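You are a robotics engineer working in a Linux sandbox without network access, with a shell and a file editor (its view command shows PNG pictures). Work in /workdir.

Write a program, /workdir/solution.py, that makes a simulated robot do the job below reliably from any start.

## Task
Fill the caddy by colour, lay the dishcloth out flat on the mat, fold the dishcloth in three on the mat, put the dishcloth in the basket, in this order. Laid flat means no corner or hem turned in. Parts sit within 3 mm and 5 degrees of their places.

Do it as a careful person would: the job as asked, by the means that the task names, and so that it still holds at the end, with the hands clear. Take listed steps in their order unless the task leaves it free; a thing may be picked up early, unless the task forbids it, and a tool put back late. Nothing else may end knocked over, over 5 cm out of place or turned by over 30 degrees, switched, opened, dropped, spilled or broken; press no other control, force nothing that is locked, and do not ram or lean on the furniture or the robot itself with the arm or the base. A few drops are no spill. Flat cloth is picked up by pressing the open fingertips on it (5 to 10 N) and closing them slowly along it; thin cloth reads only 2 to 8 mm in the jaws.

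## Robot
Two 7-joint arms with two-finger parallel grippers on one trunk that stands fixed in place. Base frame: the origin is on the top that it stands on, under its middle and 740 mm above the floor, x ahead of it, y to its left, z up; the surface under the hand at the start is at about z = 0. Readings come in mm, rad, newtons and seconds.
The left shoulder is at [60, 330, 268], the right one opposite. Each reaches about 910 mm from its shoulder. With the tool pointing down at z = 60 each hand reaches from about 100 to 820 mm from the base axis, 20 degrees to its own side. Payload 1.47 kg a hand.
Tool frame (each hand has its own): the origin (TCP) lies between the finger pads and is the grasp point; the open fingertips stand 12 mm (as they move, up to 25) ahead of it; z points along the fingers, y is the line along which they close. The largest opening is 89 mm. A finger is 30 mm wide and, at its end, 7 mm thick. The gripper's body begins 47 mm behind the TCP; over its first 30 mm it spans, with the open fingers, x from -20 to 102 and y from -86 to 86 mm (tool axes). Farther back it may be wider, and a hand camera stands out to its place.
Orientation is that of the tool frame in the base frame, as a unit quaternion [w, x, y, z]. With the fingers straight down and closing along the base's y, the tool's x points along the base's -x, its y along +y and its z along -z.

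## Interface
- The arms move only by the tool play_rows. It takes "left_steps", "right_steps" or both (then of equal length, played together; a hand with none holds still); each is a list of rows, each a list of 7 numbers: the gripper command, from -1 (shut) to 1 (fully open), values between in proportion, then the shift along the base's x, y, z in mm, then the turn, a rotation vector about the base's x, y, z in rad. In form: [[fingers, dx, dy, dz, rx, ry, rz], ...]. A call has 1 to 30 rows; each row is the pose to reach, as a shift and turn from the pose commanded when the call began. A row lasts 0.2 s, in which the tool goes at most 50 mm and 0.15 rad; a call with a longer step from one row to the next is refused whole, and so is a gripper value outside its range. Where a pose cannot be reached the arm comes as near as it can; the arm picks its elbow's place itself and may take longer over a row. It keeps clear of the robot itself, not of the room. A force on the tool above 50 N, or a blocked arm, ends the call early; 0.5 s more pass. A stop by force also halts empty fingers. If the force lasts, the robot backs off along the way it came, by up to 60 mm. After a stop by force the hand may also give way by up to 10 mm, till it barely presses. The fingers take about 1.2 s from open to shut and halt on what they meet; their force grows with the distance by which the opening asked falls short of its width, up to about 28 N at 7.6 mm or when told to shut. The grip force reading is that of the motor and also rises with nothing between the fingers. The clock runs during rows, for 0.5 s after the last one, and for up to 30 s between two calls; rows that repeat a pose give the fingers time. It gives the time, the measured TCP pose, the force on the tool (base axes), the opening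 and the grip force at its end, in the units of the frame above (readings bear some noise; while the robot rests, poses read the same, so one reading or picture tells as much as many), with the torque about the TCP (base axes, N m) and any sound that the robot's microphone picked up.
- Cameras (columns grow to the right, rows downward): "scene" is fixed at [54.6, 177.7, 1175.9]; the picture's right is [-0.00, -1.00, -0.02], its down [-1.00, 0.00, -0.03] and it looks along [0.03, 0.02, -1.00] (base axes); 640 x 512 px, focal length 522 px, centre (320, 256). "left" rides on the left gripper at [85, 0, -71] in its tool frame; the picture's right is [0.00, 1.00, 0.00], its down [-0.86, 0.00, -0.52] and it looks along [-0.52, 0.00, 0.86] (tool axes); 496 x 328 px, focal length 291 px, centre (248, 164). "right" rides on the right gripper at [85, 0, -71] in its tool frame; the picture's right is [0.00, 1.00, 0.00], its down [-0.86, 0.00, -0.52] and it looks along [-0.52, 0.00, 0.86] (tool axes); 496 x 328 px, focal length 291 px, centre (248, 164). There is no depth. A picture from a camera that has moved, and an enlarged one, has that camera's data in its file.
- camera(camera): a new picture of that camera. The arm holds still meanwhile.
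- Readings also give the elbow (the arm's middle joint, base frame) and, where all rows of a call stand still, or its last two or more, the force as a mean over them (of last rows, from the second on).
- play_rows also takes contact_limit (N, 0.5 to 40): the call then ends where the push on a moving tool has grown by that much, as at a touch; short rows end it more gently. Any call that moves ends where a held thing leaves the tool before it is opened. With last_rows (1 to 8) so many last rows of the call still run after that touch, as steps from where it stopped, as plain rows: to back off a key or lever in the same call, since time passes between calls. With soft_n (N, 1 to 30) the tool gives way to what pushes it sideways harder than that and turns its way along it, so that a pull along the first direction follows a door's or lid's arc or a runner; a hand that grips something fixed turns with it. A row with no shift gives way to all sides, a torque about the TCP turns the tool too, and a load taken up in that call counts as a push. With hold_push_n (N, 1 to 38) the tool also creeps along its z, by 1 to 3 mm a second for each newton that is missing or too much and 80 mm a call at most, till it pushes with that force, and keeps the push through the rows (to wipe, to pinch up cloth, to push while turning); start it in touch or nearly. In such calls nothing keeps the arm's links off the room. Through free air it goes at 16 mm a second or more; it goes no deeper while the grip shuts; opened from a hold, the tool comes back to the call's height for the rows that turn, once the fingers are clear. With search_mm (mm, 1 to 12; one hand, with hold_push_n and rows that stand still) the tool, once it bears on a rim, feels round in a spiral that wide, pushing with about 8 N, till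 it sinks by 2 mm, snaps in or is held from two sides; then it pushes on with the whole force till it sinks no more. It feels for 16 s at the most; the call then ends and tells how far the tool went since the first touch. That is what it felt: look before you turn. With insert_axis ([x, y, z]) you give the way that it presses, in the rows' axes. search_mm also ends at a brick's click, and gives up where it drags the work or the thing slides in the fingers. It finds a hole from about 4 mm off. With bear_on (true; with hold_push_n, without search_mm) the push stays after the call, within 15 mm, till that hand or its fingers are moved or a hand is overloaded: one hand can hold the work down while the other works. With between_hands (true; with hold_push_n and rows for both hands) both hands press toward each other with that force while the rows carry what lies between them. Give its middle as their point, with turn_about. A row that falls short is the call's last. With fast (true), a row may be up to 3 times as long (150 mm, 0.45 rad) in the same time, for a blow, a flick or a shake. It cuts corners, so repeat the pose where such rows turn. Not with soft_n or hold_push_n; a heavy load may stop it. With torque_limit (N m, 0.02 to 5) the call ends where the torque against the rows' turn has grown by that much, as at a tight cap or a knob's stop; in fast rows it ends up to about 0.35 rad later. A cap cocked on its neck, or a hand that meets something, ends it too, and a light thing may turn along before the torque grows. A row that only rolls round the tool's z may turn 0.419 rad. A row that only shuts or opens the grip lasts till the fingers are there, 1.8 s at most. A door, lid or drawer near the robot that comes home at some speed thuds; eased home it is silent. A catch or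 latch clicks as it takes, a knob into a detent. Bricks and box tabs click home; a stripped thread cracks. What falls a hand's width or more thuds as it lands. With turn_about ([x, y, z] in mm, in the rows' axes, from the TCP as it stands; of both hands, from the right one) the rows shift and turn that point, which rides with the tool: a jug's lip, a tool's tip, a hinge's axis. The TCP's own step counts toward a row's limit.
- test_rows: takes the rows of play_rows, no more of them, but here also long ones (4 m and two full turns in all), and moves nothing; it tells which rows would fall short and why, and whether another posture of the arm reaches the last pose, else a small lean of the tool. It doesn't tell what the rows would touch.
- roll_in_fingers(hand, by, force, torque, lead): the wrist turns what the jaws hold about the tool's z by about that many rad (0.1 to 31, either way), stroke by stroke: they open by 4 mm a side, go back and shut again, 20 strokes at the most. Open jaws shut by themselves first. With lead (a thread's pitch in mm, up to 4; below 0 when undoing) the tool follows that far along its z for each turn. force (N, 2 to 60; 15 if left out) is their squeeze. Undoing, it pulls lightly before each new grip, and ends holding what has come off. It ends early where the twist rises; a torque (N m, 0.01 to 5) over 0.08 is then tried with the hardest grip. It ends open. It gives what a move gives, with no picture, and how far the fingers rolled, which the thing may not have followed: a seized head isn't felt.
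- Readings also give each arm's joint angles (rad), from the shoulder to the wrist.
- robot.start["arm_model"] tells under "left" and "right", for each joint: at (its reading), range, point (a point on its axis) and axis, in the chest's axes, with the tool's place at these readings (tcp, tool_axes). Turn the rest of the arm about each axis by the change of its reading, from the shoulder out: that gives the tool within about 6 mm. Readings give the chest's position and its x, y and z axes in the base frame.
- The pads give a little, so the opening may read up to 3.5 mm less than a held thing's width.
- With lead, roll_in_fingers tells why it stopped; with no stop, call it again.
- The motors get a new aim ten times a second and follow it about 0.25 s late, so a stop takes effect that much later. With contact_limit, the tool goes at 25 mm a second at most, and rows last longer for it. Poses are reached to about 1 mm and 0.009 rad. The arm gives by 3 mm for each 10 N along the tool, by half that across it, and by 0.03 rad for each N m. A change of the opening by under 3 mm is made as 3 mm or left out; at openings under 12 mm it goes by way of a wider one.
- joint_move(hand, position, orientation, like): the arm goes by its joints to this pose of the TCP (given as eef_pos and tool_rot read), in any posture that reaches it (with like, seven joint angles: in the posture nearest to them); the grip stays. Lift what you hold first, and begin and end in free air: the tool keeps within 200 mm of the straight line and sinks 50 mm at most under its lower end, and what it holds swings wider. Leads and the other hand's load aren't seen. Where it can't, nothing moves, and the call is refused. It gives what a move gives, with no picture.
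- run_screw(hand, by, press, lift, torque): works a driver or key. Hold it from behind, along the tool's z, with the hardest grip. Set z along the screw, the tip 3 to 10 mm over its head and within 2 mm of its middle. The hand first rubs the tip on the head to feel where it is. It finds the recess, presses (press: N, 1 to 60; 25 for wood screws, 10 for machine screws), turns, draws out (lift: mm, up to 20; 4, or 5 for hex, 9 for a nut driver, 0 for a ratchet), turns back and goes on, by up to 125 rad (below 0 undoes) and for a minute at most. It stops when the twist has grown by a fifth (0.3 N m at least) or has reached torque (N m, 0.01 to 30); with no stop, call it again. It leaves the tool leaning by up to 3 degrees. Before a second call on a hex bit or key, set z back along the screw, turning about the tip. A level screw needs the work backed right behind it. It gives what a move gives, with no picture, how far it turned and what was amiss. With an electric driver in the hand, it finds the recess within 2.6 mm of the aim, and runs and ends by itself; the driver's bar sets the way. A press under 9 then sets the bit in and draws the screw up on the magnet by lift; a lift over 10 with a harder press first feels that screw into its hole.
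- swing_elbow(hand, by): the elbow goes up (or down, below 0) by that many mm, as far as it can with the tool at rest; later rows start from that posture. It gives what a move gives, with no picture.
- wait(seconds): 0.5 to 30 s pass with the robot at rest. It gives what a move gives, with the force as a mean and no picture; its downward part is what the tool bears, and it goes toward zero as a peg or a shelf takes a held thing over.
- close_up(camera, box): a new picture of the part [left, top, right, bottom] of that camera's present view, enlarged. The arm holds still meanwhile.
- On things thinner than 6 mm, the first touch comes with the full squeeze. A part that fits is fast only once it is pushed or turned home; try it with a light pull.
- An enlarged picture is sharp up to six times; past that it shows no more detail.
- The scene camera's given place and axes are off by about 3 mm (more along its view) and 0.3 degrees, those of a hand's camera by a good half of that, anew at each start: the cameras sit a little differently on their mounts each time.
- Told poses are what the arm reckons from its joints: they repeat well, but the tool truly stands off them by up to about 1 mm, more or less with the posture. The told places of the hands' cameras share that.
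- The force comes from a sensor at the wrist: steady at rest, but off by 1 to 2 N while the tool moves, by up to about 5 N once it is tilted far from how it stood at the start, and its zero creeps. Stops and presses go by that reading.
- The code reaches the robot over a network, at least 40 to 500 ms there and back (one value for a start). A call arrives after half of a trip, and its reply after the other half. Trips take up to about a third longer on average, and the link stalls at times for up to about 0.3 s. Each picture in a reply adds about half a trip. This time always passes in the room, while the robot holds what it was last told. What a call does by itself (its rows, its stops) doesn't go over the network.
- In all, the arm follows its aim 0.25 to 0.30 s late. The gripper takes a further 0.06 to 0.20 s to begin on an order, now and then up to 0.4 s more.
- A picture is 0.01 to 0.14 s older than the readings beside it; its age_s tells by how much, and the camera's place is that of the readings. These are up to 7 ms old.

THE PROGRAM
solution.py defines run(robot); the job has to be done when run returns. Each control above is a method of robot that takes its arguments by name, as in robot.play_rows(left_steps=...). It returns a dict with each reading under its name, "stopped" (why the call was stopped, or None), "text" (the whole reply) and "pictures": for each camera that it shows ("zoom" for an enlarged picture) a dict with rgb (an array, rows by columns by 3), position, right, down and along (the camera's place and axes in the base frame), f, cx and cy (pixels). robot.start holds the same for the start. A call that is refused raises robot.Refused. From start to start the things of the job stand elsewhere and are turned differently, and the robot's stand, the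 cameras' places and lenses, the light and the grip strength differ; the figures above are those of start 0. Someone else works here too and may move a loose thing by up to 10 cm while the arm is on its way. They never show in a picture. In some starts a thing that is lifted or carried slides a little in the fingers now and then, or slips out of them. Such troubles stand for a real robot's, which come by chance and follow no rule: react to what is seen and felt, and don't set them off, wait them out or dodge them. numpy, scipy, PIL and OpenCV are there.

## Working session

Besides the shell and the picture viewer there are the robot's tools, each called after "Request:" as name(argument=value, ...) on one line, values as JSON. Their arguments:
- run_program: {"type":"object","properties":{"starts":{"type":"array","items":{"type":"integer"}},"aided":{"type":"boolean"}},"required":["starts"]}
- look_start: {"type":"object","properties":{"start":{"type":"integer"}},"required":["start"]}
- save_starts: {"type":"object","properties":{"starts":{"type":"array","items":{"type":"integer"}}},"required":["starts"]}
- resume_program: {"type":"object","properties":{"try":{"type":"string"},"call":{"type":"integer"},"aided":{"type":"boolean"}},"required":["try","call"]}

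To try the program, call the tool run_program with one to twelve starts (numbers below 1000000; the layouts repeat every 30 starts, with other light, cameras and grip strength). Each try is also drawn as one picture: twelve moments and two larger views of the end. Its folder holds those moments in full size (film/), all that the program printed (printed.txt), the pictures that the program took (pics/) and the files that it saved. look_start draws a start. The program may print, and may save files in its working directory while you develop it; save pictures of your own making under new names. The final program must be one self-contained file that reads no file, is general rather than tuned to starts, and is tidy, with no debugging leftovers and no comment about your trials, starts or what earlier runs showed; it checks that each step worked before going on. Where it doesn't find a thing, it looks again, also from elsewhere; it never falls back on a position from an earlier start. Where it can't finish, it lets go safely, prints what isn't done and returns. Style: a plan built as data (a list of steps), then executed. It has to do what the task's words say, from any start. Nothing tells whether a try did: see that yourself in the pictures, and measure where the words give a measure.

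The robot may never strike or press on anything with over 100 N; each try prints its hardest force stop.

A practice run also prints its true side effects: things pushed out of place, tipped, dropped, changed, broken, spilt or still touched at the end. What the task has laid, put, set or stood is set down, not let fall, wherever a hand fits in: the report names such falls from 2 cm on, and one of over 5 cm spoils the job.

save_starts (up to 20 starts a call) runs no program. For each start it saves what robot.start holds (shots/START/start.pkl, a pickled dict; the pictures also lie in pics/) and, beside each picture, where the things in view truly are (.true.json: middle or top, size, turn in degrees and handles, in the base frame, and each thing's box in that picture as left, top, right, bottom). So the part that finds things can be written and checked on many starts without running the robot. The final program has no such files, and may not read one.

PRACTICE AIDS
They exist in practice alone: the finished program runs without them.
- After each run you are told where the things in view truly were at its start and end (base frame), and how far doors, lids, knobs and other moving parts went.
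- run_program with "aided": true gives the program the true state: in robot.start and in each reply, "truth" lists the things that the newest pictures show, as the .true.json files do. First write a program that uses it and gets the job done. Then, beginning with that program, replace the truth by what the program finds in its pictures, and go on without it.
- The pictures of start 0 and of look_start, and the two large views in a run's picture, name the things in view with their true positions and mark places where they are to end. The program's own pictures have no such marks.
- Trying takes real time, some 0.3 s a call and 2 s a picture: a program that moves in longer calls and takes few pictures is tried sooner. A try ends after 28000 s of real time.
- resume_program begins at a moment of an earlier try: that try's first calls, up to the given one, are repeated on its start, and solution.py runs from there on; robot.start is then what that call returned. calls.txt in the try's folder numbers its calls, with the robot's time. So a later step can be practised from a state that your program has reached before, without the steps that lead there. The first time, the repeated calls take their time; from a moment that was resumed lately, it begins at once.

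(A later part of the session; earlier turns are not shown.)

```bash
cd /workdir; cat src/d_cloth.py src/e_plan.py; cat dev/dbg.py dev/x5.py; cat mk.sh
```

```text
# ---------------------------------------------------------------- the dishcloth

MAT_VIEWS = [((320, 180), -90), ((340, 140), -110), ((300, 220), -75)]
BASKET_VIEWS = [(230, 590), (300, 540), (200, 650)]
LEFT_ASIDE = pose((380, 560), 220, -140)
SPREAD_YAW = {'left': -270, 'right': -90}
PINCH_FORCE = 7
RIDGE_OPENING = 54
AHEAD = np.array([1.0, 0])


def survey_mat(job):
    """The cloth as it lies on the mat; the mat's own place is noted on the way."""
    job.arms.go('left', LEFT_ASIDE)
    for xy, yaw in MAT_VIEWS:
        picture = job.survey('right', xy, yaw)
        plan = Plan(picture, job.cast['right'], (300, 180), (280, 380), MAT_TOP + 2)
        if job.mat is None:
            job.mat = find_mat(plan)
        if job.mat is not None:
            job.sheet = Sheet(plan)
            return job.sheet
    raise Setback('the mat is not in sight')


def survey_basket(job):
    """The basket's middle and long axis, and the cloth in or beside it."""
    for xy in BASKET_VIEWS:
        picture = job.survey('left', xy, 0, 520)
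        found = find_basket(Plan(picture, job.cast['left'], (230, 590), (330, 260), BASKET_RIM))
        if found:
            return *found, Sheet(Plan(picture, job.cast['left'], found[0] - [0, 100], (260, 300), BASKET_FLOOR + 5))
    raise Setback('the basket is not in sight')


def holds_cloth(arms, hand):
    return arms.opening[hand] == 0 and 0.7 < arms.gap(hand) < 14


def carry(arms, ways, step=30):
    if arms.move(ways, step=step) or not all(holds_cloth(arms, hand) for hand in ways):
        raise Setback('the cloth slipped out of the fingers or the way was blocked')


def let_go(arms, hands, opening=30):
    arms.jaws(hands, [opening / 2, opening])
    arms.move({hand: [arms.raised(hand, 80)] for hand in hands})


def pinch(arms, poses, opening):
    """Presses the open fingertips on the cloth at these poses, closes them along it and lifts it a little."""
    hands = list(poses)
    arms.move({hand: [p + [0, 0, 55, 0, 0, 0]] for hand, p in poses.items()}, opening=opening)
    arms.move({hand: [p + [0, 0, 8, 0, 0, 0]] for hand, p in poses.items()}, contact_limit=4)
    if all(arms.pose(hand)[2] < p[2] + 20 for hand, p in poses.items()):
        arms.jaws(hands, [opening] * 4, hold_push_n=PINCH_FORCE)
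        arms.jaws(hands, np.linspace(opening, 0, 8)[1:], hold_push_n=PINCH_FORCE)
        arms.move({hand: [arms.raised(hand, 18)] for hand in hands}, rest=3)


def pinch_corner(job, hand, corner, yaw, across=None, floor=MAT_TOP, outside=8, by_weave=True):
    """Pinches a corner after a close look at it, at about this yaw.

    The jaws close across one of its hems, which faces that way, or else along the corner's own direction.
    """
    arms, (point, outward, _) = job.arms, corner
    depth = 46 - outside
    for _ in range(4):
        closing = outward if across is None else across
        yaw = heading(closing) + 90 + best_yaw(hand, [(point, heading(closing) + 90)], yaw)
        arms.go(hand, pose(point - 25 * outward, 150, yaw), opening=depth + outside)
        sheet = Sheet(job.close_look(hand, point, 130, floor + 2))
        if not sheet.area:
            break
        expected, point = point, sheet.points[np.argmax(sheet.points @ outward)]
        log('corner', expected, point) #DEV
        if not can_pinch(hand, point, 15):
            break
        if length(point - expected) > 50:
            continue
        edge = point
        if across is not None:
            turn = weave_offset(sheet.plan, sheet.mask, point, across) if by_weave else 0
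            closing, yaw = unit(heading(across) + turn), yaw + turn
            along = -np.sign(outward @ left_of(across)) * left_of(closing)
            edge = edge_point(sheet.plan, sheet.mask, point + 13 * along, -closing)
        pinch(arms, {hand: pose(edge - (depth - outside) / 2 * closing, floor + 3, yaw, job.tilt * -closing)}, depth + outside)
        if holds_cloth(arms, hand):
            return
        say('missed', hand, arms.gap(hand), arms.pose(hand)) #DEV
        let_go(arms, [hand])
        depth, outside = depth + 9, outside - 6
    raise Setback('a corner of the cloth could not be pinched')


def take_out(job):
    """Draws the cloth out of the basket by a corner and along the mat."""
    arms = job.arms
    middle, axis, sheet = survey_basket(job)
    if sheet.area < 0.05:
        raise Setback('the cloth is not in sight')
    if sheet.share_within(middle, axis, BASKET_SIZE) > 0.97:
        outward = unit(heading(axis) - 45)
        corner = Corner(sheet.points[np.argmax(sheet.points @ outward)], outward, 90)
        pinch_corner(job, 'left', corner, heading(axis), -left_of(axis), BASKET_FLOOR, 4, by_weave=False)
    else:
        corner = min(free_corners(sheet, 'left'), key=lambda corner: corner.point[1] + corner.angle)
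        pinch_corner(job, 'left', corner, -40)
    start, goal = arms.pose('left'), job.mat[0] + [97, 6]
    way = (goal - start[:2]) / length(goal - start[:2])
    carry(arms, {'left': [pose(start[:2], job.high + 15, start[3]), pose(0.58 * start[:2] + 0.42 * goal, job.high, start[3] / 2 - 40),
                          pose(goal - 60 * way, 45, -80), pose(goal, 8, -80)]}, 35)
    let_go(arms, ['left'])


def free_corners(sheet, hand):
    corners = [corner for corner in hull_corners(sheet.plan, sheet.mask)
               if can_pinch(hand, corner.point) and corner.point[0] < TABLE_EDGE - 5]
    if not corners:
        raise Setback('no corner of the cloth is within reach')
    return corners


def trail(job, hand):
    """Lifts the cloth by the point that a hand holds and lays it out along the mat."""
    arms, ((_, right), (far, left)) = job.arms, job.mat
    if hand == 'left':
        first, last = pose((far - 70, left + 50), 480, -180), pose((far - 130, right + 10), 15, -180)
    else:
        arms.go('left', LEFT_ASIDE)
        first, last = pose((far - 70, right + 40), 420, -135), pose((far - 120, left - 190), 15, -135)
    arms.go(hand, pose(arms.pose(hand)[:2], max(arms.pose(hand)[2], 200), arms.yaw[hand]), first,
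            np.r_[0.8 * last[:2] + 0.2 * first[:2], 70, last[3:]], last, step=35)
    let_go(arms, [hand], 50)


def grip_corners(job, right, left):
    """Takes two corners; the right hand draws the cloth outward first where the left one lies too near its arm."""
    arms = job.arms
    def across(corner):
        return -left_of(unit(heading(left.point - right.point))) if 65 < corner.angle < 125 else None
    pinch_corner(job, 'right', right, SPREAD_YAW['right'], across(right))
    if not can_pinch('left', left.point):
        goal, span = np.array([job.mat[1][0] + 80, job.mat[0][1]]), length(left.point - right.point)
        carry(arms, {'right': [arms.raised('right', 40), pose(goal, 60, heading(left.point - goal) - 180)]}, 25)
        way = unit(heading(left.point - goal))
        right = right._replace(point=goal)
        left = left._replace(point=goal + way * min(length(left.point - goal), span + 40), outward=unit(heading(way) - 45))
    pinch_corner(job, 'left', left, SPREAD_YAW['left'], across(left))


def spread(job):
    """Hangs the cloth between both hands beyond the table's edge and draws it back on to the mat."""
    arms = job.arms
    edge, middle = job.mat[1][0], job.mat[:, 1].mean() - 20

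    def through(span, *stations):
        carry(arms, {hand: [pose((edge + x, middle + side * span / 2), z, SPREAD_YAW[hand]) for x, z in stations]
                     for hand, side in (('left', 1), ('right', -1))})

    span = length(arms.pose('left')[:2] - arms.pose('right')[:2]) - 10
    carry(arms, {hand: [arms.raised(hand, 60)] for hand in HANDS})
    through(span, (-20, 330))
    arms.go('right', arms.pose('right') - [0, 520 - span, 0, 0, 0, 0], step=5, contact_limit=2)
    span = arms.pose('left')[1] - arms.pose('right')[1] - 8
    log('span', span) #DEV
    if span < 320 or not all(holds_cloth(arms, hand) for hand in HANDS):
        raise Setback('the cloth does not hang wide between the hands')
    through(span, (70, 320), (70, 150), (0, 60), (-140, 45), (-273, 24))
    held = arms.poses(HANDS)
    let_go(arms, HANDS, 60)
    if job.pat: #DEV
        show('before pat') #DEV
        arms.move({hand: [p + [-20, 5 * side, 40, 0, 0, 0]] for hand, p, side in zip(HANDS, held, (1, -1))}, opening=0, rest=2) #DEV
        for hand in HANDS: #DEV
            arms.go(hand, arms.raised(hand, -62), contact_limit=3) #DEV
        arms.move({hand: [arms.raised(hand, 80)] for hand in HANDS}, opening=30) #DEV


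def lay_flat(job):
    """One move toward a flat cloth, chosen by how it lies."""
    sheet, job.sheet = job.sheet or survey_mat(job), None
    if sheet.area < 0.08 or sheet.points[:, 1].max() > job.mat[1][1] + 45:
        job.arms.go('right', RIGHT_ASIDE)
        return take_out(job)
    pair = spreading_corners(sheet.plan, sheet.mask)
    say('pairs', spreading_corners.s[:2]) #DEV
    if pair:
        grip_corners(job, *pair)
        return spread(job)
    middle = sheet.points.mean(0)
    job.arms.go('right', RIGHT_ASIDE)
    pinch_corner(job, 'left', max(free_corners(sheet, 'left'), key=lambda c: length(c.point - middle) - c.angle), -180)
    trail(job, 'left')


def lies_on_mat(job, sheet):
    return sheet.share_within(job.mat.mean(0), AHEAD, job.mat[1] - job.mat[0] + 10) > 0.98


def cloth_is_flat(job):
    sheet = job.sheet or survey_mat(job)
    if sheet.area < 0.93:
        return False
    widths, lengths = sheet.extents()
    return (widths.min() > 0.93 * CLOTH_WIDTH and lengths.min() > 0.94 * CLOTH_LENGTH and sheet.bluntness() < 780
            and lies_on_mat(job, sheet))


def fold(job):
    """Pinches a ridge two thirds along the cloth and lays it on the right end; the last third trails on top."""
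    arms, sheet, job.sheet = job.arms, job.sheet, None
    near_right, far_right, far_left, near_left = sheet.corners()
    along = unit(heading(near_left + far_left - near_right - far_right))
    out, yaw = -left_of(along), heading(along) - 270
    right, left = (np.mean([edge_point(sheet.plan, sheet.mask, p, inward) for p in np.linspace(near, far, 5)[1:-1]], axis=0)
                   for near, far, inward in ((near_right, far_right, along), (near_left, far_left, -along)))
    reach = (left - right) @ along * 2 / 3
    grips = {hand: edge_point(sheet.plan, sheet.mask, right + reach * along + CLOTH_WIDTH / 2 * side * out, -side * out)
             - inside * side * out for hand, side, inside in (('left', 1, 22), ('right', -1, 36))}
    arms.go('right', pose(grips['right'] - 120 * along, 200, yaw), opening=RIDGE_OPENING)
    arms.move({hand: [pose(grip, 150, yaw)] for hand, grip in grips.items()}, opening=RIDGE_OPENING)
    if not sheet.matches(job.close_look('left', grips['left'], 200, MAT_TOP + 2)):
        raise Setback('the cloth is no longer where it was')
    for wider in (0, 6, 12):
        empty = {hand: pose(grip, MAT_TOP + 3, yaw) for hand, grip in grips.items() if not holds_cloth(arms, hand)}
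        if empty:
            pinch(arms, empty, RIDGE_OPENING + wider)
            if wider: say('ridge', wider, arms.gap('left'), arms.gap('right')) #DEV
    way = reach - RIDGE_OPENING / 2 - 10
    if all(holds_cloth(arms, hand) for hand in HANDS):
        arms.move({hand: [pose(grip - by * along, z, yaw) for by, z in ((60, 60), (way - 60, 60), (way, 14))]
                   for hand, grip in grips.items()}, step=15)
    let_go(arms, HANDS)
    arms.go('right', pose(grips['right'] - 400 * along + 100 * out, 250, -150))


def is_third(sheet, tolerance):
    """Whether the cloth lies as an oblong of its whole width and a third of its length."""
    if abs(3 * sheet.area - 1.05) > tolerance:
        return False
    widths, thirds = sheet.extents()
    return (abs(np.median(widths) / CLOTH_WIDTH - 1) < tolerance / 2
            and abs(3 * thirds / CLOTH_LENGTH - 1.03).max() < tolerance)


def cloth_is_folded(job):
    sheet = job.sheet or survey_mat(job)
    return is_third(sheet, 0.14) and lies_on_mat(job, sheet)


def put_in_basket(job):
    """Takes all three layers at a corner, lets them hang, and lays them down from corner to corner of the basket."""
    arms, sheet, job.sheet = job.arms, job.sheet, None
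    near_right, far_right, far_left, near_left = sheet.corners()
    out = unit(heading(far_right + far_left - near_right - near_left))
    arms.go('right', RIGHT_ASIDE)
    middle, axis, _ = survey_basket(job)
    arms.go('left', pose((400, 300), 250, -90))
    job.tilt = job.packet_tilt #DEV
    pinch_corner(job, 'left', Corner(far_left, unit(heading(out) + 45), 90), -90, out, MAT_TOP + 3, by_weave=False)
    job.tilt = 0 #DEV
    say('packet gap', arms.gap('left')) #DEV
    diagonal = unit(heading(axis) - 22)
    hang = far_left + 0.4 * (near_right - far_left)
    carry(arms, {'left': [pose(0.7 * far_left + 0.3 * hang, 150, arms.yaw['left']), pose(hang, 400, -90)]}, 25)
    arms.picture('left'); show('hang') #DEV
    carry(arms, {'left': [pose(middle + 160 * diagonal, 400, heading(diagonal) - 90)]}, 25)
    found = find_basket(job.close_look('left', middle, 260, BASKET_RIM))
    log('basket again', middle, axis, found) #DEV
    if found and length(found[0] - middle) > 15:
        middle, axis = found
        diagonal = unit(heading(axis) - 22)
    carry(arms, {'left': [pose(middle + x * diagonal, z, heading(diagonal) - 90, -lean * diagonal)
                          for x, z, lean in ((160, 400, 0), (160, 320, 0), (125, 275, 0), (0, 155, 10))]}, 15)
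    if job.swing: #DEV
        arms.note(arms.robot.swing_elbow(hand='left', by=100)); log('swung', arms.readings['left_joint angles']) #DEV
    carry(arms, {'left': [pose(middle - 100 * diagonal, 55, heading(diagonal) - 90, -20 * axis),
                          pose(middle - 140 * diagonal, 26, heading(axis) - 90, -20 * axis)]}, 15)
    arms.picture('left') #DEV
    arms.jaws(['left'], [25, 50])
    arms.go('left', arms.raised('left', 40), pose(middle + 100 * axis, 200, -90))


def cloth_is_in_basket(job):
    middle, axis, sheet = survey_basket(job)
    return is_third(sheet, 0.35) and sheet.share_within(middle, axis, np.subtract(BASKET_SIZE, 15)) > 0.99


# ---------------------------------------------------------------- the plan

Step = collections.namedtuple('Step', 'name act is_done tries needs_previous')

PLAN = [
    Step('find the mat', survey_mat, lambda job: job.mat is not None, 2, False),
    Step('fill the caddy by colour', fill_caddy, caddy_is_full, 10, False),
    Step('lay the dishcloth out flat', lay_flat, cloth_is_flat, 20, False),
    Step('fold the dishcloth in three', fold, cloth_is_folded, 5, True),
    Step('put the dishcloth in the basket', put_in_basket, cloth_is_in_basket, 4, True),
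]


def put_down(job):
    """Sets down whatever the hands still hold, and leaves them open."""
    arms = job.arms
    if arms.opening['left'] == 0 and holds_tin(arms):
        lower_and_let_go(arms, arms.pose('left')[:2], TIN_GRIP - 4)
    holding = [hand for hand in HANDS if holds_cloth(arms, hand)][:1]
    for hand in HANDS:
        if arms.opening[hand] == 0 and hand not in holding:
            let_go(arms, [hand], 50)
    if holding == ['left']:
        arms.go('right', RIGHT_ASIDE)
    for hand in holding:
        trail(job, hand)


def succeeds(job, *actions):
    """Does these in turn and returns the last one's answer; after a setback the hands are emptied."""
    try:
        return [action(job) for action in actions][-1]
    except (Setback, job.arms.robot.Refused) as setback:
        print('Setback:', setback)
        put_down(job)
        return False


def run(robot):
    job = Job(robot)
    tries = collections.Counter()
    at = 0
    while at < len(PLAN) and tries[at] < PLAN[at].tries:
        tries[at] += 1
        if succeeds(job, PLAN[at].act, PLAN[at].is_done):
            print('Done:', PLAN[at].name)
            at += 1
            continue
        while PLAN[at].needs_previous and not succeeds(job, PLAN[at - 1].is_done):
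            at -= 1
    for step in PLAN[at:]:
        print('Not done:', step.name)

# ======== development hooks
import pickle, time, random
np.set_printoptions(precision=1, suppress=True, linewidth=200)
STARTS={521.9: 0, 514.4: 1, 703.4: 2, 442.9: 3, 481.8: 4, 502.4: 5, 405.6: 6, 466.8: 7, 487.8: 8, 507.9: 9, 397.3: 10, 434.5: 11, 453.2: 12, 489.1: 13, 402.0: 14, 451.6: 15, 538.0: 16, 505.7: 17, 413.3: 18, 617.0: 19, 479.9: 20, 555.4: 21, 445.4: 22, 615.6: 23, 480.9: 24, 600.9: 25, 407.9: 26, 439.7: 27, 487.6: 28, 412.1: 29}
def which(robot): return STARTS.get(round(robot.start['pictures']['scene']['f'],1))

MODEL={'left': {'at': [-1.0184, -0.4859, 0.53041, 2.16543, 0.2419, 1.40866, 2.56127], 'range': [[-3.05433, 3.05433], [-2.02458, 2.05949], [-3.05433, 3.05433], [-0.05236, 3.15905], [-3.05433, 3.05433], [-1.65806, 3.10669], [-3.05433, 3.05433]], 'point': [[60.0, 330.0, 0.0], [60.0, 330.0, 0.0], [-11.8, 213.5, 259.1], [31.8, 233.7, 280.3], [334.9, 410.0, 299.1], [334.9, 410.0, 299.1], [398.5, 451.6, 202.1]], 'axis': [[0.0, 0.0, -1.0], [-0.8513, 0.5247, 0.0], [0.245, 0.3975, -0.8843], [-0.4996, 0.8334, 0.2362], [-0.8255, -0.5407, 0.1617], [-0.5479, 0.8365, -0.0002], [0.0002, 0.0003, 1.0]], 'slides': [False, False, False, False, False, False, False], 'tcp': [398.5, 451.6, 52.3], 'tool_axes': [[-1.0, 0.0005, 0.0002], [0.0005, 1.0, -0.0003], [-0.0002, -0.0003, -1.0]]}, 'right': {'at': [0.33807, 0.13945, 0.59341, 1.54863, -0.07889, 1.4776, -2.20662], 'range': [[-3.05433, 3.05433], [-2.02458, 2.05949], [-3.05433, 3.05433], [-0.05236, 3.15905], [-3.05433, 3.05433], [-1.65806, 3.10669], [-3.05433, 3.05433]], 'point': [[60.0, -330.0, 0.0], [60.0, -330.0, 0.0], [98.4, -316.5, 290.2], [129.3, -274.5, 284.1], [341.1, 2.0, 329.1], [341.1, 2.0, 329.1], [386.4, 63.0, 232.1]], 'axis':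 [[0.0, 0.0, 1.0], [-0.3317, 0.9434, 0.0], [0.1311, 0.0461, 0.9903], [-0.7975, 0.5983, 0.0777], [0.5917, 0.8007, -0.0932], [-0.8043, 0.5943, -0.0007], [0.0005, -0.0006, -1.0]], 'slides': [False, False, False, False, False, False, False], 'tcp': [386.4, 62.9, 82.3], 'tool_axes': [[-1.0, 0.0005, -0.0005], [0.0005, 1.0, -0.0006], [0.0005, -0.0006, -1.0]]}}

def wall_gap(h,q):
    m=MODEL[h]; R=np.eye(3); t=np.zeros(3); pts=[]
    for i in range(4):
        p=np.array(m['point'][i]); a=np.array(m['axis'][i]); pts.append(R@p+t); ax=R@a
        Ri=Rotation.from_rotvec(a*(q[i]-m['at'][i])).as_matrix(); t=R@(p-Ri@p)+t; R=R@Ri
    ax=ax*(1 if h=='left' else -1); rr=48*math.sqrt(max(0,1-ax[0]**2))
    return min(pts[2][0]-34,pts[3][0]-rr,pts[3][0]+120*ax[0]-rr)+193
LOG=open('log.txt','w'); DBG={'k':0,'calls':0,'arms':None,'wall':{}}
def log(*a):
    A=DBG['arms']; print('%3d %5.1f'%(DBG['calls'],A.readings['time'] if A else 0),*a,file=LOG,flush=True)
def say(*a): log(*a); print('%d'%DBG['calls'],*a)
def truth(name):
    for t in (DBG['arms'].readings.get('truth') or []):
        if isinstance(t,dict) and t['name']==name: return t
def show(tag,f=say):
    c=truth('dishcloth')
    if c:
        C=np.array(c['own_corners']); f(tag,C.astype(int).tolist(),np.linalg.norm(C-np.roll(C,-1,0),axis=1).round().astype(int),'open',c['lies_open'],'top',c['top_z'])
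_init,_note,_move,_picture,_jaws=Arms.__init__,Arms.note,Arms.move,Arms.picture,Arms.jaws
def init(s,robot):
    _init(s,robot); DBG['arms']=s
    if s.readings['time']>1:
        for h in HANDS:
            q=s.readings[h+'_joint angles']; az=heading(np.array(s.readings[h+'_eef_pos'][:2])-ARM_BASE[h])
            s.yaw[h]=az-180; s.yaw[h]=s.pose(h)[3]; s.opening[h]=0 if s.gap(h)<11 else s.gap(h)
def note(s,r):
    _note(s,r); DBG['calls']+=1
    for h in HANDS:
        w=round(wall_gap(h,s.readings[h+'_joint angles']))
        if w<25 and DBG['wall'].get(h)!=w: say('WALL',h,w,s.pose(h))
        DBG['wall'][h]=w
    if r.get('stopped'): (log if 'as much as was asked' in r['stopped'] or 'left the tool' in r['stopped'] else say)('STOP',r['stopped'][:110])
    t=r.get('text','')
    for line in t.split('\n'):
        if 'sound' in line or 'heard' in line: log('SOUND',line[:150])
    return r
def move(s,ways,**k):
    r=_move(s,ways,**k)
    for h in ways:
        log('move',h,s.pose(h),'F',s.force(h),'gap',s.gap(h),'q',' '.join('%.2f'%q for q in s.readings[h+'_joint angles']))
        if not r and length(s.pose(h)[:3]-ways[h][-1][:3])>8: say('SHORT',h,ways[h][-1],s.pose(h))
    return r
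def jaws(s,hands,o,**k):
    r=_jaws(s,hands,o,**k)
    for h in hands: log('jaws',h,s.pose(h),'F',s.force(h),'gap',s.gap(h),k or '')
    return r
def picture(s,hand,box=None):
    import sys
    p=_picture(s,hand,box); f=sys._getframe(1)
    while f.f_code.co_name in ('plan','shoot','close_look','survey'): f=f.f_back
    name='%03d_%s_%s'%(DBG['calls'],f.f_code.co_name,hand[0]); DBG['name']=name
    pickle.dump((p,s.readings.get('truth')),open(name+'.pkl','wb')); cv2.imwrite(name+'.png',p['rgb'][...,::-1]); show('pic '+name,log)
    return p
Arms.__init__,Arms.note,Arms.move,Arms.picture,Arms.jaws=init,note,move,picture,jaws
def guarded(f):
    def run(robot):
        try: f(robot)
        except Exception as e:
            import traceback; tb=traceback.extract_tb(e.__traceback__); log(traceback.format_exc()); print('EXC',repr(e)[:200],[(t.name,t.lineno) for t in tb[-3:]])
    return run

def dims(S):
    if S.area<0.1: return S.area
    a,b=S.extents(); return [int(q) for q in (a.min(),np.median(a),a.max(),b.min(),np.median(b),b.max(),S.bluntness())],round(S.area,2)
def DEV(job,tag,hole): say(tag)
_sm,_sb=survey_mat,survey_basket
def survey_mat(job):
    S=_sm(job)
    if S.area>0.08: show(str(dims(S)))
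    return S
def survey_basket(job):
    r=_sb(job)
    if DBG.get('laid') and r[2].area>0.05: show('B '+str(dims(r[2])))
    DBG['laid']=True
    return r
_Job=Job.__init__
def job_init(s,robot):
    _Job(s,robot); s.tilt=0; s.high=70; s.pat=False; s.swing=False; s.packet_tilt=3; variants(s,which(robot))
Job.__init__=job_init
def variants(job,v): pass
def variants(job,v):
    job.high=[70,100,130][v%3]; job.pat=v%2==1; job.swing=v//2%2==1; job.packet_tilt=[3,0][v//4%2]
    say('high',job.high,'pat',job.pat,'swing',job.swing,'tilt',job.packet_tilt)
PLAN=[PLAN[0],PLAN[2]._replace(tries=6),PLAN[3]._replace(tries=1),PLAN[4]._replace(tries=1)]
_ib=put_in_basket
def last(job):
    try: _ib(job); say('in basket',cloth_is_in_basket(job))
    except Setback as e: say(e); survey_basket(job)
PLAN[3]=PLAN[3]._replace(act=last,is_done=lambda job:True)
run=guarded(run)
#!/bin/bash
cd /workdir; cat src/a_motion.py src/b_vision.py src/c_tins.py src/d_cloth.py src/e_plan.py dev/dbg.py dev/$1.py > solution.py; python3 -m pyflakes solution.py 2>/dev/null | grep -i undefined; python3 -c "import solution"; rm -f log.txt
```

```bash
cd /workdir; cat src/b_vision.py
```

```text
# ---------------------------------------------------------------- seeing

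# Colours are (log red/green, log green/blue), with each camera's cast taken out by the mat's green.
MAT_GREEN = np.array([-0.42, 0.26])
CADDY_WOOD = np.array([0.23, 0.47])
WICKER = np.array([0.22, 0.46])

FINGER_DEPTH = 100            # from a hand's camera to its fingers
TABLE_EDGE = 493
MAT_TOP = 3
CLOTH_LENGTH, CLOTH_WIDTH = 420, 300
TIN_RADIUS, TIN_HEIGHT = 20, 72
CADDY_SIZE, CADDY_TOP = (300, 88), 28
HOLE_RADIUS, HOLE_PITCH, HOLE_ROW, LABEL_ROW = 21, 58, -12, 28
BASKET_SIZE, BASKET_RIM, BASKET_FLOOR = (370, 210), 42, 8

Corner = collections.namedtuple('Corner', 'point outward angle')


def blurred(image, sigma):
    return cv2.GaussianBlur(np.asarray(image, np.float32), (0, 0), sigma)


def disc(radius):
    return cv2.getStructuringElement(cv2.MORPH_ELLIPSE, (2 * radius + 1,) * 2)


def grown(mask, radius):
    return cv2.dilate(mask.astype(np.uint8), disc(radius)) > 0


def shrunk(mask, radius):
    return cv2.erode(mask.astype(np.uint8), disc(radius)) > 0


def largest_part(mask, weight=None):
    labels, count = ndi.label(mask)
    if not count:
        return mask
    return labels == 1 + np.argmax(ndi.sum(mask if weight is None else weight, labels, range(1, count + 1)))


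def colours(picture):
    """Log brightness and the two colour ratios of each pixel."""
    logs = np.log(blurred(picture['rgb'], 0.7) + 4)
    return np.dstack([logs.mean(2), logs[..., 0] - logs[..., 1], logs[..., 1] - logs[..., 2]])


def colour_cast(picture):
    """The camera's cast, from a picture that shows a good part of the mat."""
    ratios = colours(picture)[..., 1:]
    green = ratios[..., 0] < np.percentile(ratios[..., 0], 3) + 0.12
    return np.median(ratios[green], axis=0) - MAT_GREEN


def project(picture, points):
    rays = np.asarray(points, float) - picture['position']
    scale = picture['f'] / np.maximum(rays @ picture['along'], 1e-6)
    return np.stack([picture['cx'] + scale * (rays @ picture['right']),
                     picture['cy'] + scale * (rays @ picture['down'])], -1)


def own_fingers(picture):
    """The near-black shapes that reach into a hand camera's picture from its lower edge."""
    brightness = blurred(picture['rgb'], 1.5).max(2)
    redness = colours(picture)[..., 1]
    low = (np.arange(len(brightness))[:, None] - picture['cy']) / picture['f'] > 0.08
    dark = (brightness < 0.36 * np.percentile(brightness, 90)) & low & (redness > -0.2) & (redness < 0.5)
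    labels = ndi.label(grown(shrunk(dark, 3), 3))[0]
    return grown(np.isin(labels, labels[-1][labels[-1] > 0]), 4)


def anchored(picture, tcp):
    """A hand camera's picture with its place shifted sideways so that the fingers stand evenly about the TCP."""
    low = slice(int(picture['cy'] + 0.14 * picture['f']), None)
    brightness = np.log(blurred(picture['rgb'], 0.8).max(2) + 10)
    edges = (abs(cv2.Sobel(brightness, -1, 1, 0)) * own_fingers(picture))[low]
    shifts = np.arange(-24, 25)
    match = np.array([(edges * np.roll(edges[:, ::-1], shift, 1)).sum() for shift in shifts])
    weights = np.maximum(match - 0.85 * match.max(), 1e-9)
    middle = (shifts @ weights / weights.sum() + edges.shape[1]) / 2 - picture['cx']
    position, right = np.array(picture['position']), np.array(picture['right'])
    return dict(picture, position=position + right * ((tcp - position) @ right - FINGER_DEPTH * middle / picture['f']))


def has_slid(before, after):
    """Whether the thing between the fingers has shifted; one of two bands of it may be hidden."""
    x, y, f = int(before['cx']), int(before['cy']), before['f']
    def detail(picture, top, bottom, margin):
        grey = np.log(blurred(picture['rgb'], 1).mean(2) + 15)
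        return (grey - blurred(grey, 6))[y + int(top * f) - margin:y + int(bottom * f) + margin,
                                         x - int(0.09 * f) - margin:x + int(0.09 * f) + margin]
    match = max((cv2.matchTemplate(detail(after, *band, 12), detail(before, *band, 0), cv2.TM_CCOEFF_NORMED)
                 for band in ((0.03, 0.2), (0.17, 0.45))), key=np.max)
    return match.max() < 0.5 or length(np.subtract(np.unravel_index(match.argmax(), match.shape), 12)) > 4


class Plan:
    """A picture redrawn as a plan of the level z, a cell a millimetre; rows run along x."""

    def __init__(self, picture, cast, middle, half_size, z):
        self.origin = np.round(np.asarray(middle, float) - half_size)
        self.xy = self.origin + np.indices(2 * np.broadcast_to(half_size, 2) + 1).transpose(1, 2, 0)
        pixels = project(picture, np.dstack([self.xy, np.full(self.xy.shape[:2], z)])).astype(np.float32) - 0.5
        redraw = lambda image: cv2.remap(image.astype(np.float32), pixels, None, cv2.INTER_LINEAR)
        self.seen = redraw(~own_fingers(picture)) > 0.99
        self.colour = redraw(colours(picture) - np.r_[0, cast])

    def at(self, image, points):
        cells = np.moveaxis(np.asarray(points, float) - self.origin, -1, 0)
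        if image.ndim == 3:
            return np.stack([ndi.map_coordinates(layer, cells, order=1) for layer in np.moveaxis(image, 2, 0)], -1)
        return ndi.map_coordinates(image.astype(np.float32), cells, order=1)

    def likeness(self, ratios, tolerance):
        return np.exp(-((self.colour[..., 1:] - ratios) ** 2).sum(2) / tolerance ** 2) * self.seen


def fit_shape(plan, likeness, shape, reach, angles):
    """Where a shape (weights over its own coordinates) fits best: middle, long axis and fit from 0 to 1."""
    coarse = blurred(likeness, 1)[::2, ::2]
    cells = np.indices((reach + 1,) * 2).transpose(1, 2, 0) * 2.0 - reach
    def fit(angle):
        weights = shape(cells @ unit(angle), cells @ unit(angle + 90)).astype(np.float32)
        scores = cv2.filter2D(coarse, -1, weights / weights[weights > 0].sum(), borderType=cv2.BORDER_CONSTANT)
        return float(scores.max()), angle, np.unravel_index(scores.argmax(), scores.shape)
    rough = max(map(fit, angles))[1]
    score, angle, cell = max(map(fit, rough + np.arange(-3, 3.1, 0.5)))
    return plan.origin + 2 * np.array(cell), unit(angle), score


def circle(radius):
    """An outline, as 36 points and their outward directions."""
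    outward = np.array([unit(angle) for angle in range(0, 360, 10)])
    return radius * outward, outward


def oblong(angle):
    """The outline of a tin that lies on its side."""
    axes = np.array([unit(angle), unit(angle + 90)])
    sides = [((u, side * TIN_RADIUS), (0, side)) for side in (-1, 1) for u in np.linspace(-30, 30, 12)]
    ends = [((side * TIN_HEIGHT / 2, v), (side, 0)) for side in (-1, 1) for v in np.linspace(-14, 14, 6)]
    return tuple(np.array(part) @ axes for part in zip(*sides, *ends))


def contrasts(plan, middles, outline):
    """The contrasts across an outline that is laid round each of these middles, the weakest first."""
    points, outward = outline
    inner, outer = (plan.at(plan.colour, middles[:, None] + points + side * outward) for side in (-2, 2))
    return np.sort(np.linalg.norm(inner - outer, axis=2), axis=1)


def centre_outline(plan, near, outline, within):
    """The middle, within so many mm of a point, round which an outline is clearest."""
    for reach, pitch in ((within, 1.0), (1.5, 0.25)):
        steps = np.arange(-reach, reach + pitch / 2, pitch)
        middles = near + np.array(list(itertools.product(steps, steps)))
        near = middles[np.argmax(contrasts(plan, middles, outline)[:, 4:26].mean(1))]
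    return near


def find_slots(plan):
    """The caddy's holes, each as its middle and the place and colour of its label; plan at the caddy's top."""
    def shape(along, across):
        board = (abs(along) < CADDY_SIZE[0] / 2) & (abs(across) < CADDY_SIZE[1] / 2)
        around = (abs(along) < CADDY_SIZE[0] / 2 + 10) & (abs(across) < CADDY_SIZE[1] / 2 + 10) & ~board
        from_hole = abs((along + HOLE_PITCH / 2) % HOLE_PITCH - HOLE_PITCH / 2)
        hole = np.hypot(from_hole, across - HOLE_ROW) < HOLE_RADIUS
        label = board & (from_hole < 23) & (abs(across - LABEL_ROW) < 13)
        return 1.0 * (board & ~hole & ~label) - around - label
    middle, axis, fit = fit_shape(plan, plan.likeness(CADDY_WOOD, 0.16), shape, 176, range(0, 360, 5))
    if fit < 0.25:
        return []
    slots = []
    for i in range(-2, 3):
        column = middle + i * HOLE_PITCH * axis
        margins = [[column + u * axis + (LABEL_ROW + side * v) * left_of(axis) for u in range(-14, 15, 2)]
                   for side in (-1, 1) for v in range(6, 13)]
        colour = max(np.median(plan.at(plan.colour, margins), axis=1), key=lambda c: length(c[1:] - CADDY_WOOD))
        slots.append((column + HOLE_ROW * left_of(axis), column + LABEL_ROW * left_of(axis), colour))
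    return slots


def tin_likeness(plan, label_colour):
    """How much each cell has the colour of a label, in sun or shade, where a tin can be."""
    hue = label_colour[1:] * (length(label_colour[1:]) > 0.25)
    palest = np.clip(0.7 - 0.8 * (plan.colour[..., 0] - label_colour[0]), 0.55, 0.9)
    strength = np.clip(plan.colour[..., 1:] @ hue / (hue @ hue + 1e-6), palest, 2)
    like = plan.likeness(strength[..., None] * hue, 0.16 + 0.15 * strength * length(hue))
    free = np.min([np.linalg.norm(plan.xy - base, axis=2) for base in (*ARM_BASE.values(), (0, 0))], axis=0) > 65
    return like * free * (plan.xy[..., 0] < TABLE_EDGE + 15)


def disc_mean(image, radius):
    weights = disc(radius).astype(np.float32)
    return cv2.filter2D(image.astype(np.float32), -1, weights / weights.sum())


def find_tin(plan, label_colour):
    """The middle of the lid that has this label's colour, or None; plan at the lids' level."""
    brightness = plan.colour[..., 0]
    like = tin_likeness(plan, label_colour) * np.exp(-((brightness - label_colour[0] - 0.12) / 0.75) ** 4)
    fit = disc_mean(like, 14) * np.exp(-disc_mean((brightness - blurred(brightness, 3)) ** 2, 14) / 0.08 ** 2)
    candidates = ((fit > 0.4) & shrunk(plan.seen, TIN_RADIUS))[::2, ::2]
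    middles, fit = plan.xy[::2, ::2][candidates], fit[::2, ::2][candidates]
    scores = fit * np.minimum(contrasts(plan, middles, circle(TIN_RADIUS))[:, 4:13].mean(1), 0.3)
    find_tin.s=(scores.max(initial=0),len(scores) and scores[np.linalg.norm(middles-middles[np.argmax(scores)],axis=1)>25].max(initial=0)) #DEV
    if scores.max(initial=0) < 0.155:
        return None
    return centre_outline(plan, middles[np.argmax(scores)], circle(TIN_RADIUS), 3)


def find_fallen_tin(plan, label_colour, label):
    """The middle of a tin that lies on its side and the way to its lid, or None; plan at its axis."""
    like = tin_likeness(plan, label_colour) * (plan.colour[..., 0] < label_colour[0] + 0.7)
    fit = disc_mean(like, 17)
    candidates = ((fit > 0.3) & shrunk(plan.seen, TIN_RADIUS) & (np.linalg.norm(plan.xy - label, axis=2) > 25))[::3, ::3]
    middles, fit = plan.xy[::3, ::3][candidates], fit[::3, ::3][candidates]
    angles = np.arange(0, 180, 10)
    scores = np.array([fit * contrasts(plan, middles, oblong(angle))[:, 5:18].mean(1) for angle in angles])
    find_fallen_tin.s=(scores.max(initial=0),) #DEV
    if scores.max(initial=0) < 0.1:
        return None
    turn, place = np.unravel_index(scores.argmax(), scores.shape)
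    fits = [(centre_outline(plan, middles[place], oblong(angle), 4), angle) for angle in angles[turn] + np.arange(-6, 7, 3)]
    middle, angle = max(fits, key=lambda f: contrasts(plan, f[0][None], oblong(f[1]))[0, 4:26].mean())
    ends = plan.at(disc_mean(like, 5), [[middle + side * 29 * unit(angle) + v * unit(angle + 90) for v in (-8, 0, 8)]
                                        for side in (1, -1)]).mean(1)
    return middle, unit(angle + 180 * np.argmax(ends))


def find_basket(plan):
    """The basket's middle and long axis (pointing away from the robot), or None; plan at its rim."""
    def shape(along, across):
        outside = np.maximum(abs(along) - BASKET_SIZE[0] / 2, abs(across) - BASKET_SIZE[1] / 2)
        return 1.0 * ((outside > -14) & (outside < 0)) - ((outside > 0) & (outside < 12))
    middle, axis, fit = fit_shape(plan, plan.likeness(WICKER, 0.25), shape, 232, range(-90, 90, 4))
    return (middle, axis) if fit > 0.2 else None


def find_mat(plan):
    """The mat's lowest and highest x and y, or None."""
    green = largest_part(grown(shrunk(plan.likeness(MAT_GREEN, 0.2) > 0.5, 2), 2) | cloth_mask(plan))
    green &= plan.colour[..., 1] < -0.25
    if green.sum() < 20000:
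        return None
    return np.percentile(plan.xy[green], [0.1, 99.9], axis=0)


def cloth_mask(plan):
    """The red and white cloth, told from the mat by its redness and from wood by its lack of yellow."""
    red, yellow = plan.colour[..., 1], blurred(plan.colour[..., 2], 1)
    not_green = plan.seen & (red > -0.2) & (np.linalg.norm(plan.xy - ARM_BASE['left'], axis=2) > 72)
    like = not_green & (yellow < 0.125 + 0.13 * np.clip(red, 0, 1.2)) & (yellow > -0.12)
    checks = like & (red > 0.2)
    like |= not_green & grown(like, 2) & grown(red < -0.3, 3)
    like = shrunk(grown(like, 1), 1) & grown(shrunk(checks, 2), 28)
    labels, count = ndi.label(grown(shrunk(like, 1), 1))
    if not count:
        return labels > 0
    sizes = np.minimum(*(ndi.sum(part, labels, range(1, count + 1)) for part in (checks, red < 0.45)))
    return ndi.binary_fill_holes(labels == 1 + np.argmax(sizes)) & (sizes.max() > 300)


def hull_corners(plan, mask):
    """The corners of the cloth's outline."""
    hull = cv2.convexHull(np.argwhere(mask).astype(np.int32))
    points = cv2.approxPolyDP(hull, 9, True)[:, 0] + plan.origin
    corners = []
    for before, point, after in zip(np.roll(points, 1, 0), points, np.roll(points, -1, 0)):
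        first, second = unit(heading(point - before)), unit(heading(point - after))
        corners.append(Corner(point, unit(heading(first + second)), abs(turn_between(first, second))))
    return corners


def weave_offset(plan, mask, point, direction):
    """By how many degrees the checks near a point are turned from a direction, from -45 to 45."""
    near = shrunk(mask, 4) & (np.linalg.norm(plan.xy - point, axis=2) < 75)
    along_x, along_y = np.gradient(blurred(plan.colour[..., 1], 1.5))
    slope = (along_x + 1j * along_y)[near]
    weave = math.degrees(np.angle((slope ** 4 / np.maximum(abs(slope), 1e-9) ** 2).sum())) / 4
    return (weave - heading(direction) + 45) % 90 - 45


def spreading_corners(plan, mask):
    """A right and a left corner to hang the cloth by, or None; best are the ends of a long hem that faces away."""
    def cost(pair):
        span = pair[1].point - pair[0].point
        beyond = ((plan.xy[mask] - pair[0].point) @ left_of(span) < 0).mean()
        skew = sum(abs(weave_offset(plan, mask, corner.point, span)) for corner in pair)
        blunt = sum(max(0, corner.angle - 100) for corner in pair)
        return 60 * beyond + skew + blunt / 2 + max(0, abs(length(span) - 410) - 20) / 5
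    def can_be_held(right, left):
        span = left.point - right.point
        return (length(span) > 350 and span[1] > 0.6 * length(span) and can_pinch('right', right.point)
                and (can_pinch('left', left.point) or left.point[0] > 200 and right.point[0] > 270 and length(span) < 440))
    corners = [corner for corner in hull_corners(plan, mask) if corner.angle < 145 and corner.point[0] < TABLE_EDGE - 5]
    pairs = [pair for pair in itertools.permutations(corners, 2) if can_be_held(*pair)]
    spreading_corners.s = [(round(cost(p)), p[0].point, p[1].point) for p in sorted(pairs, key=cost)] #DEV
    return min(pairs, key=cost, default=None)


def edge_point(plan, mask, near, inward):
    """Where a line that runs inward through a point first meets the cloth."""
    line = near + np.arange(-25.0, 40)[:, None] * inward
    return line[np.argmax(plan.at(mask, line) > 0.5)]


class Sheet:
    """The cloth as seen in a plan, measured as the oblong that it should be."""

    def __init__(self, plan):
        self.plan, self.mask = plan, cloth_mask(plan)
        self.points = plan.xy[self.mask]
        self.area = len(self.points) / (CLOTH_LENGTH * CLOTH_WIDTH)

    def direction(self):
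        return (cv2.minAreaRect(self.points.astype(np.float32))[2] + 45) % 90 - 45

    def corners(self):
        """Near right, far right, far left, near left."""
        return [self.points[np.argmax(self.points @ unit(self.direction() + diagonal))] for diagonal in (-135, -45, 45, 135)]

    def bluntness(self):
        """The cloth's area within 20 mm of the bluntest corner's tip; a square corner has 400 square mm."""
        depths = [self.points @ unit(self.direction() + diagonal) for diagonal in (-135, -45, 45, 135)]
        return max((depth > depth.max() - 20).sum() for depth in depths)

    def extents(self):
        """The cloth's size from near to far, and from side to side, each at several places."""
        u, v = self.points @ unit(self.direction()), self.points @ unit(self.direction() + 90)
        def across(a, b):
            return np.array([np.ptp(a[abs(b - level) < 2]) for level in np.linspace(b.min() + 30, b.max() - 30, 11)])
        return across(u, v), across(v, u)

    def share_within(self, middle, axis, size):
        offsets = (self.points - middle) @ np.array([axis, left_of(axis)]).T
        return (abs(offsets) < np.divide(size, 2)).all(1).sum() / max(len(offsets), 1)

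    def matches(self, plan):
        """Whether another plan shows the cloth in the same place."""
        differs = (cloth_mask(plan) != (self.plan.at(self.mask, plan.xy) > 0.5)) & plan.seen
        return shrunk(differs, 7).sum() < 300
```

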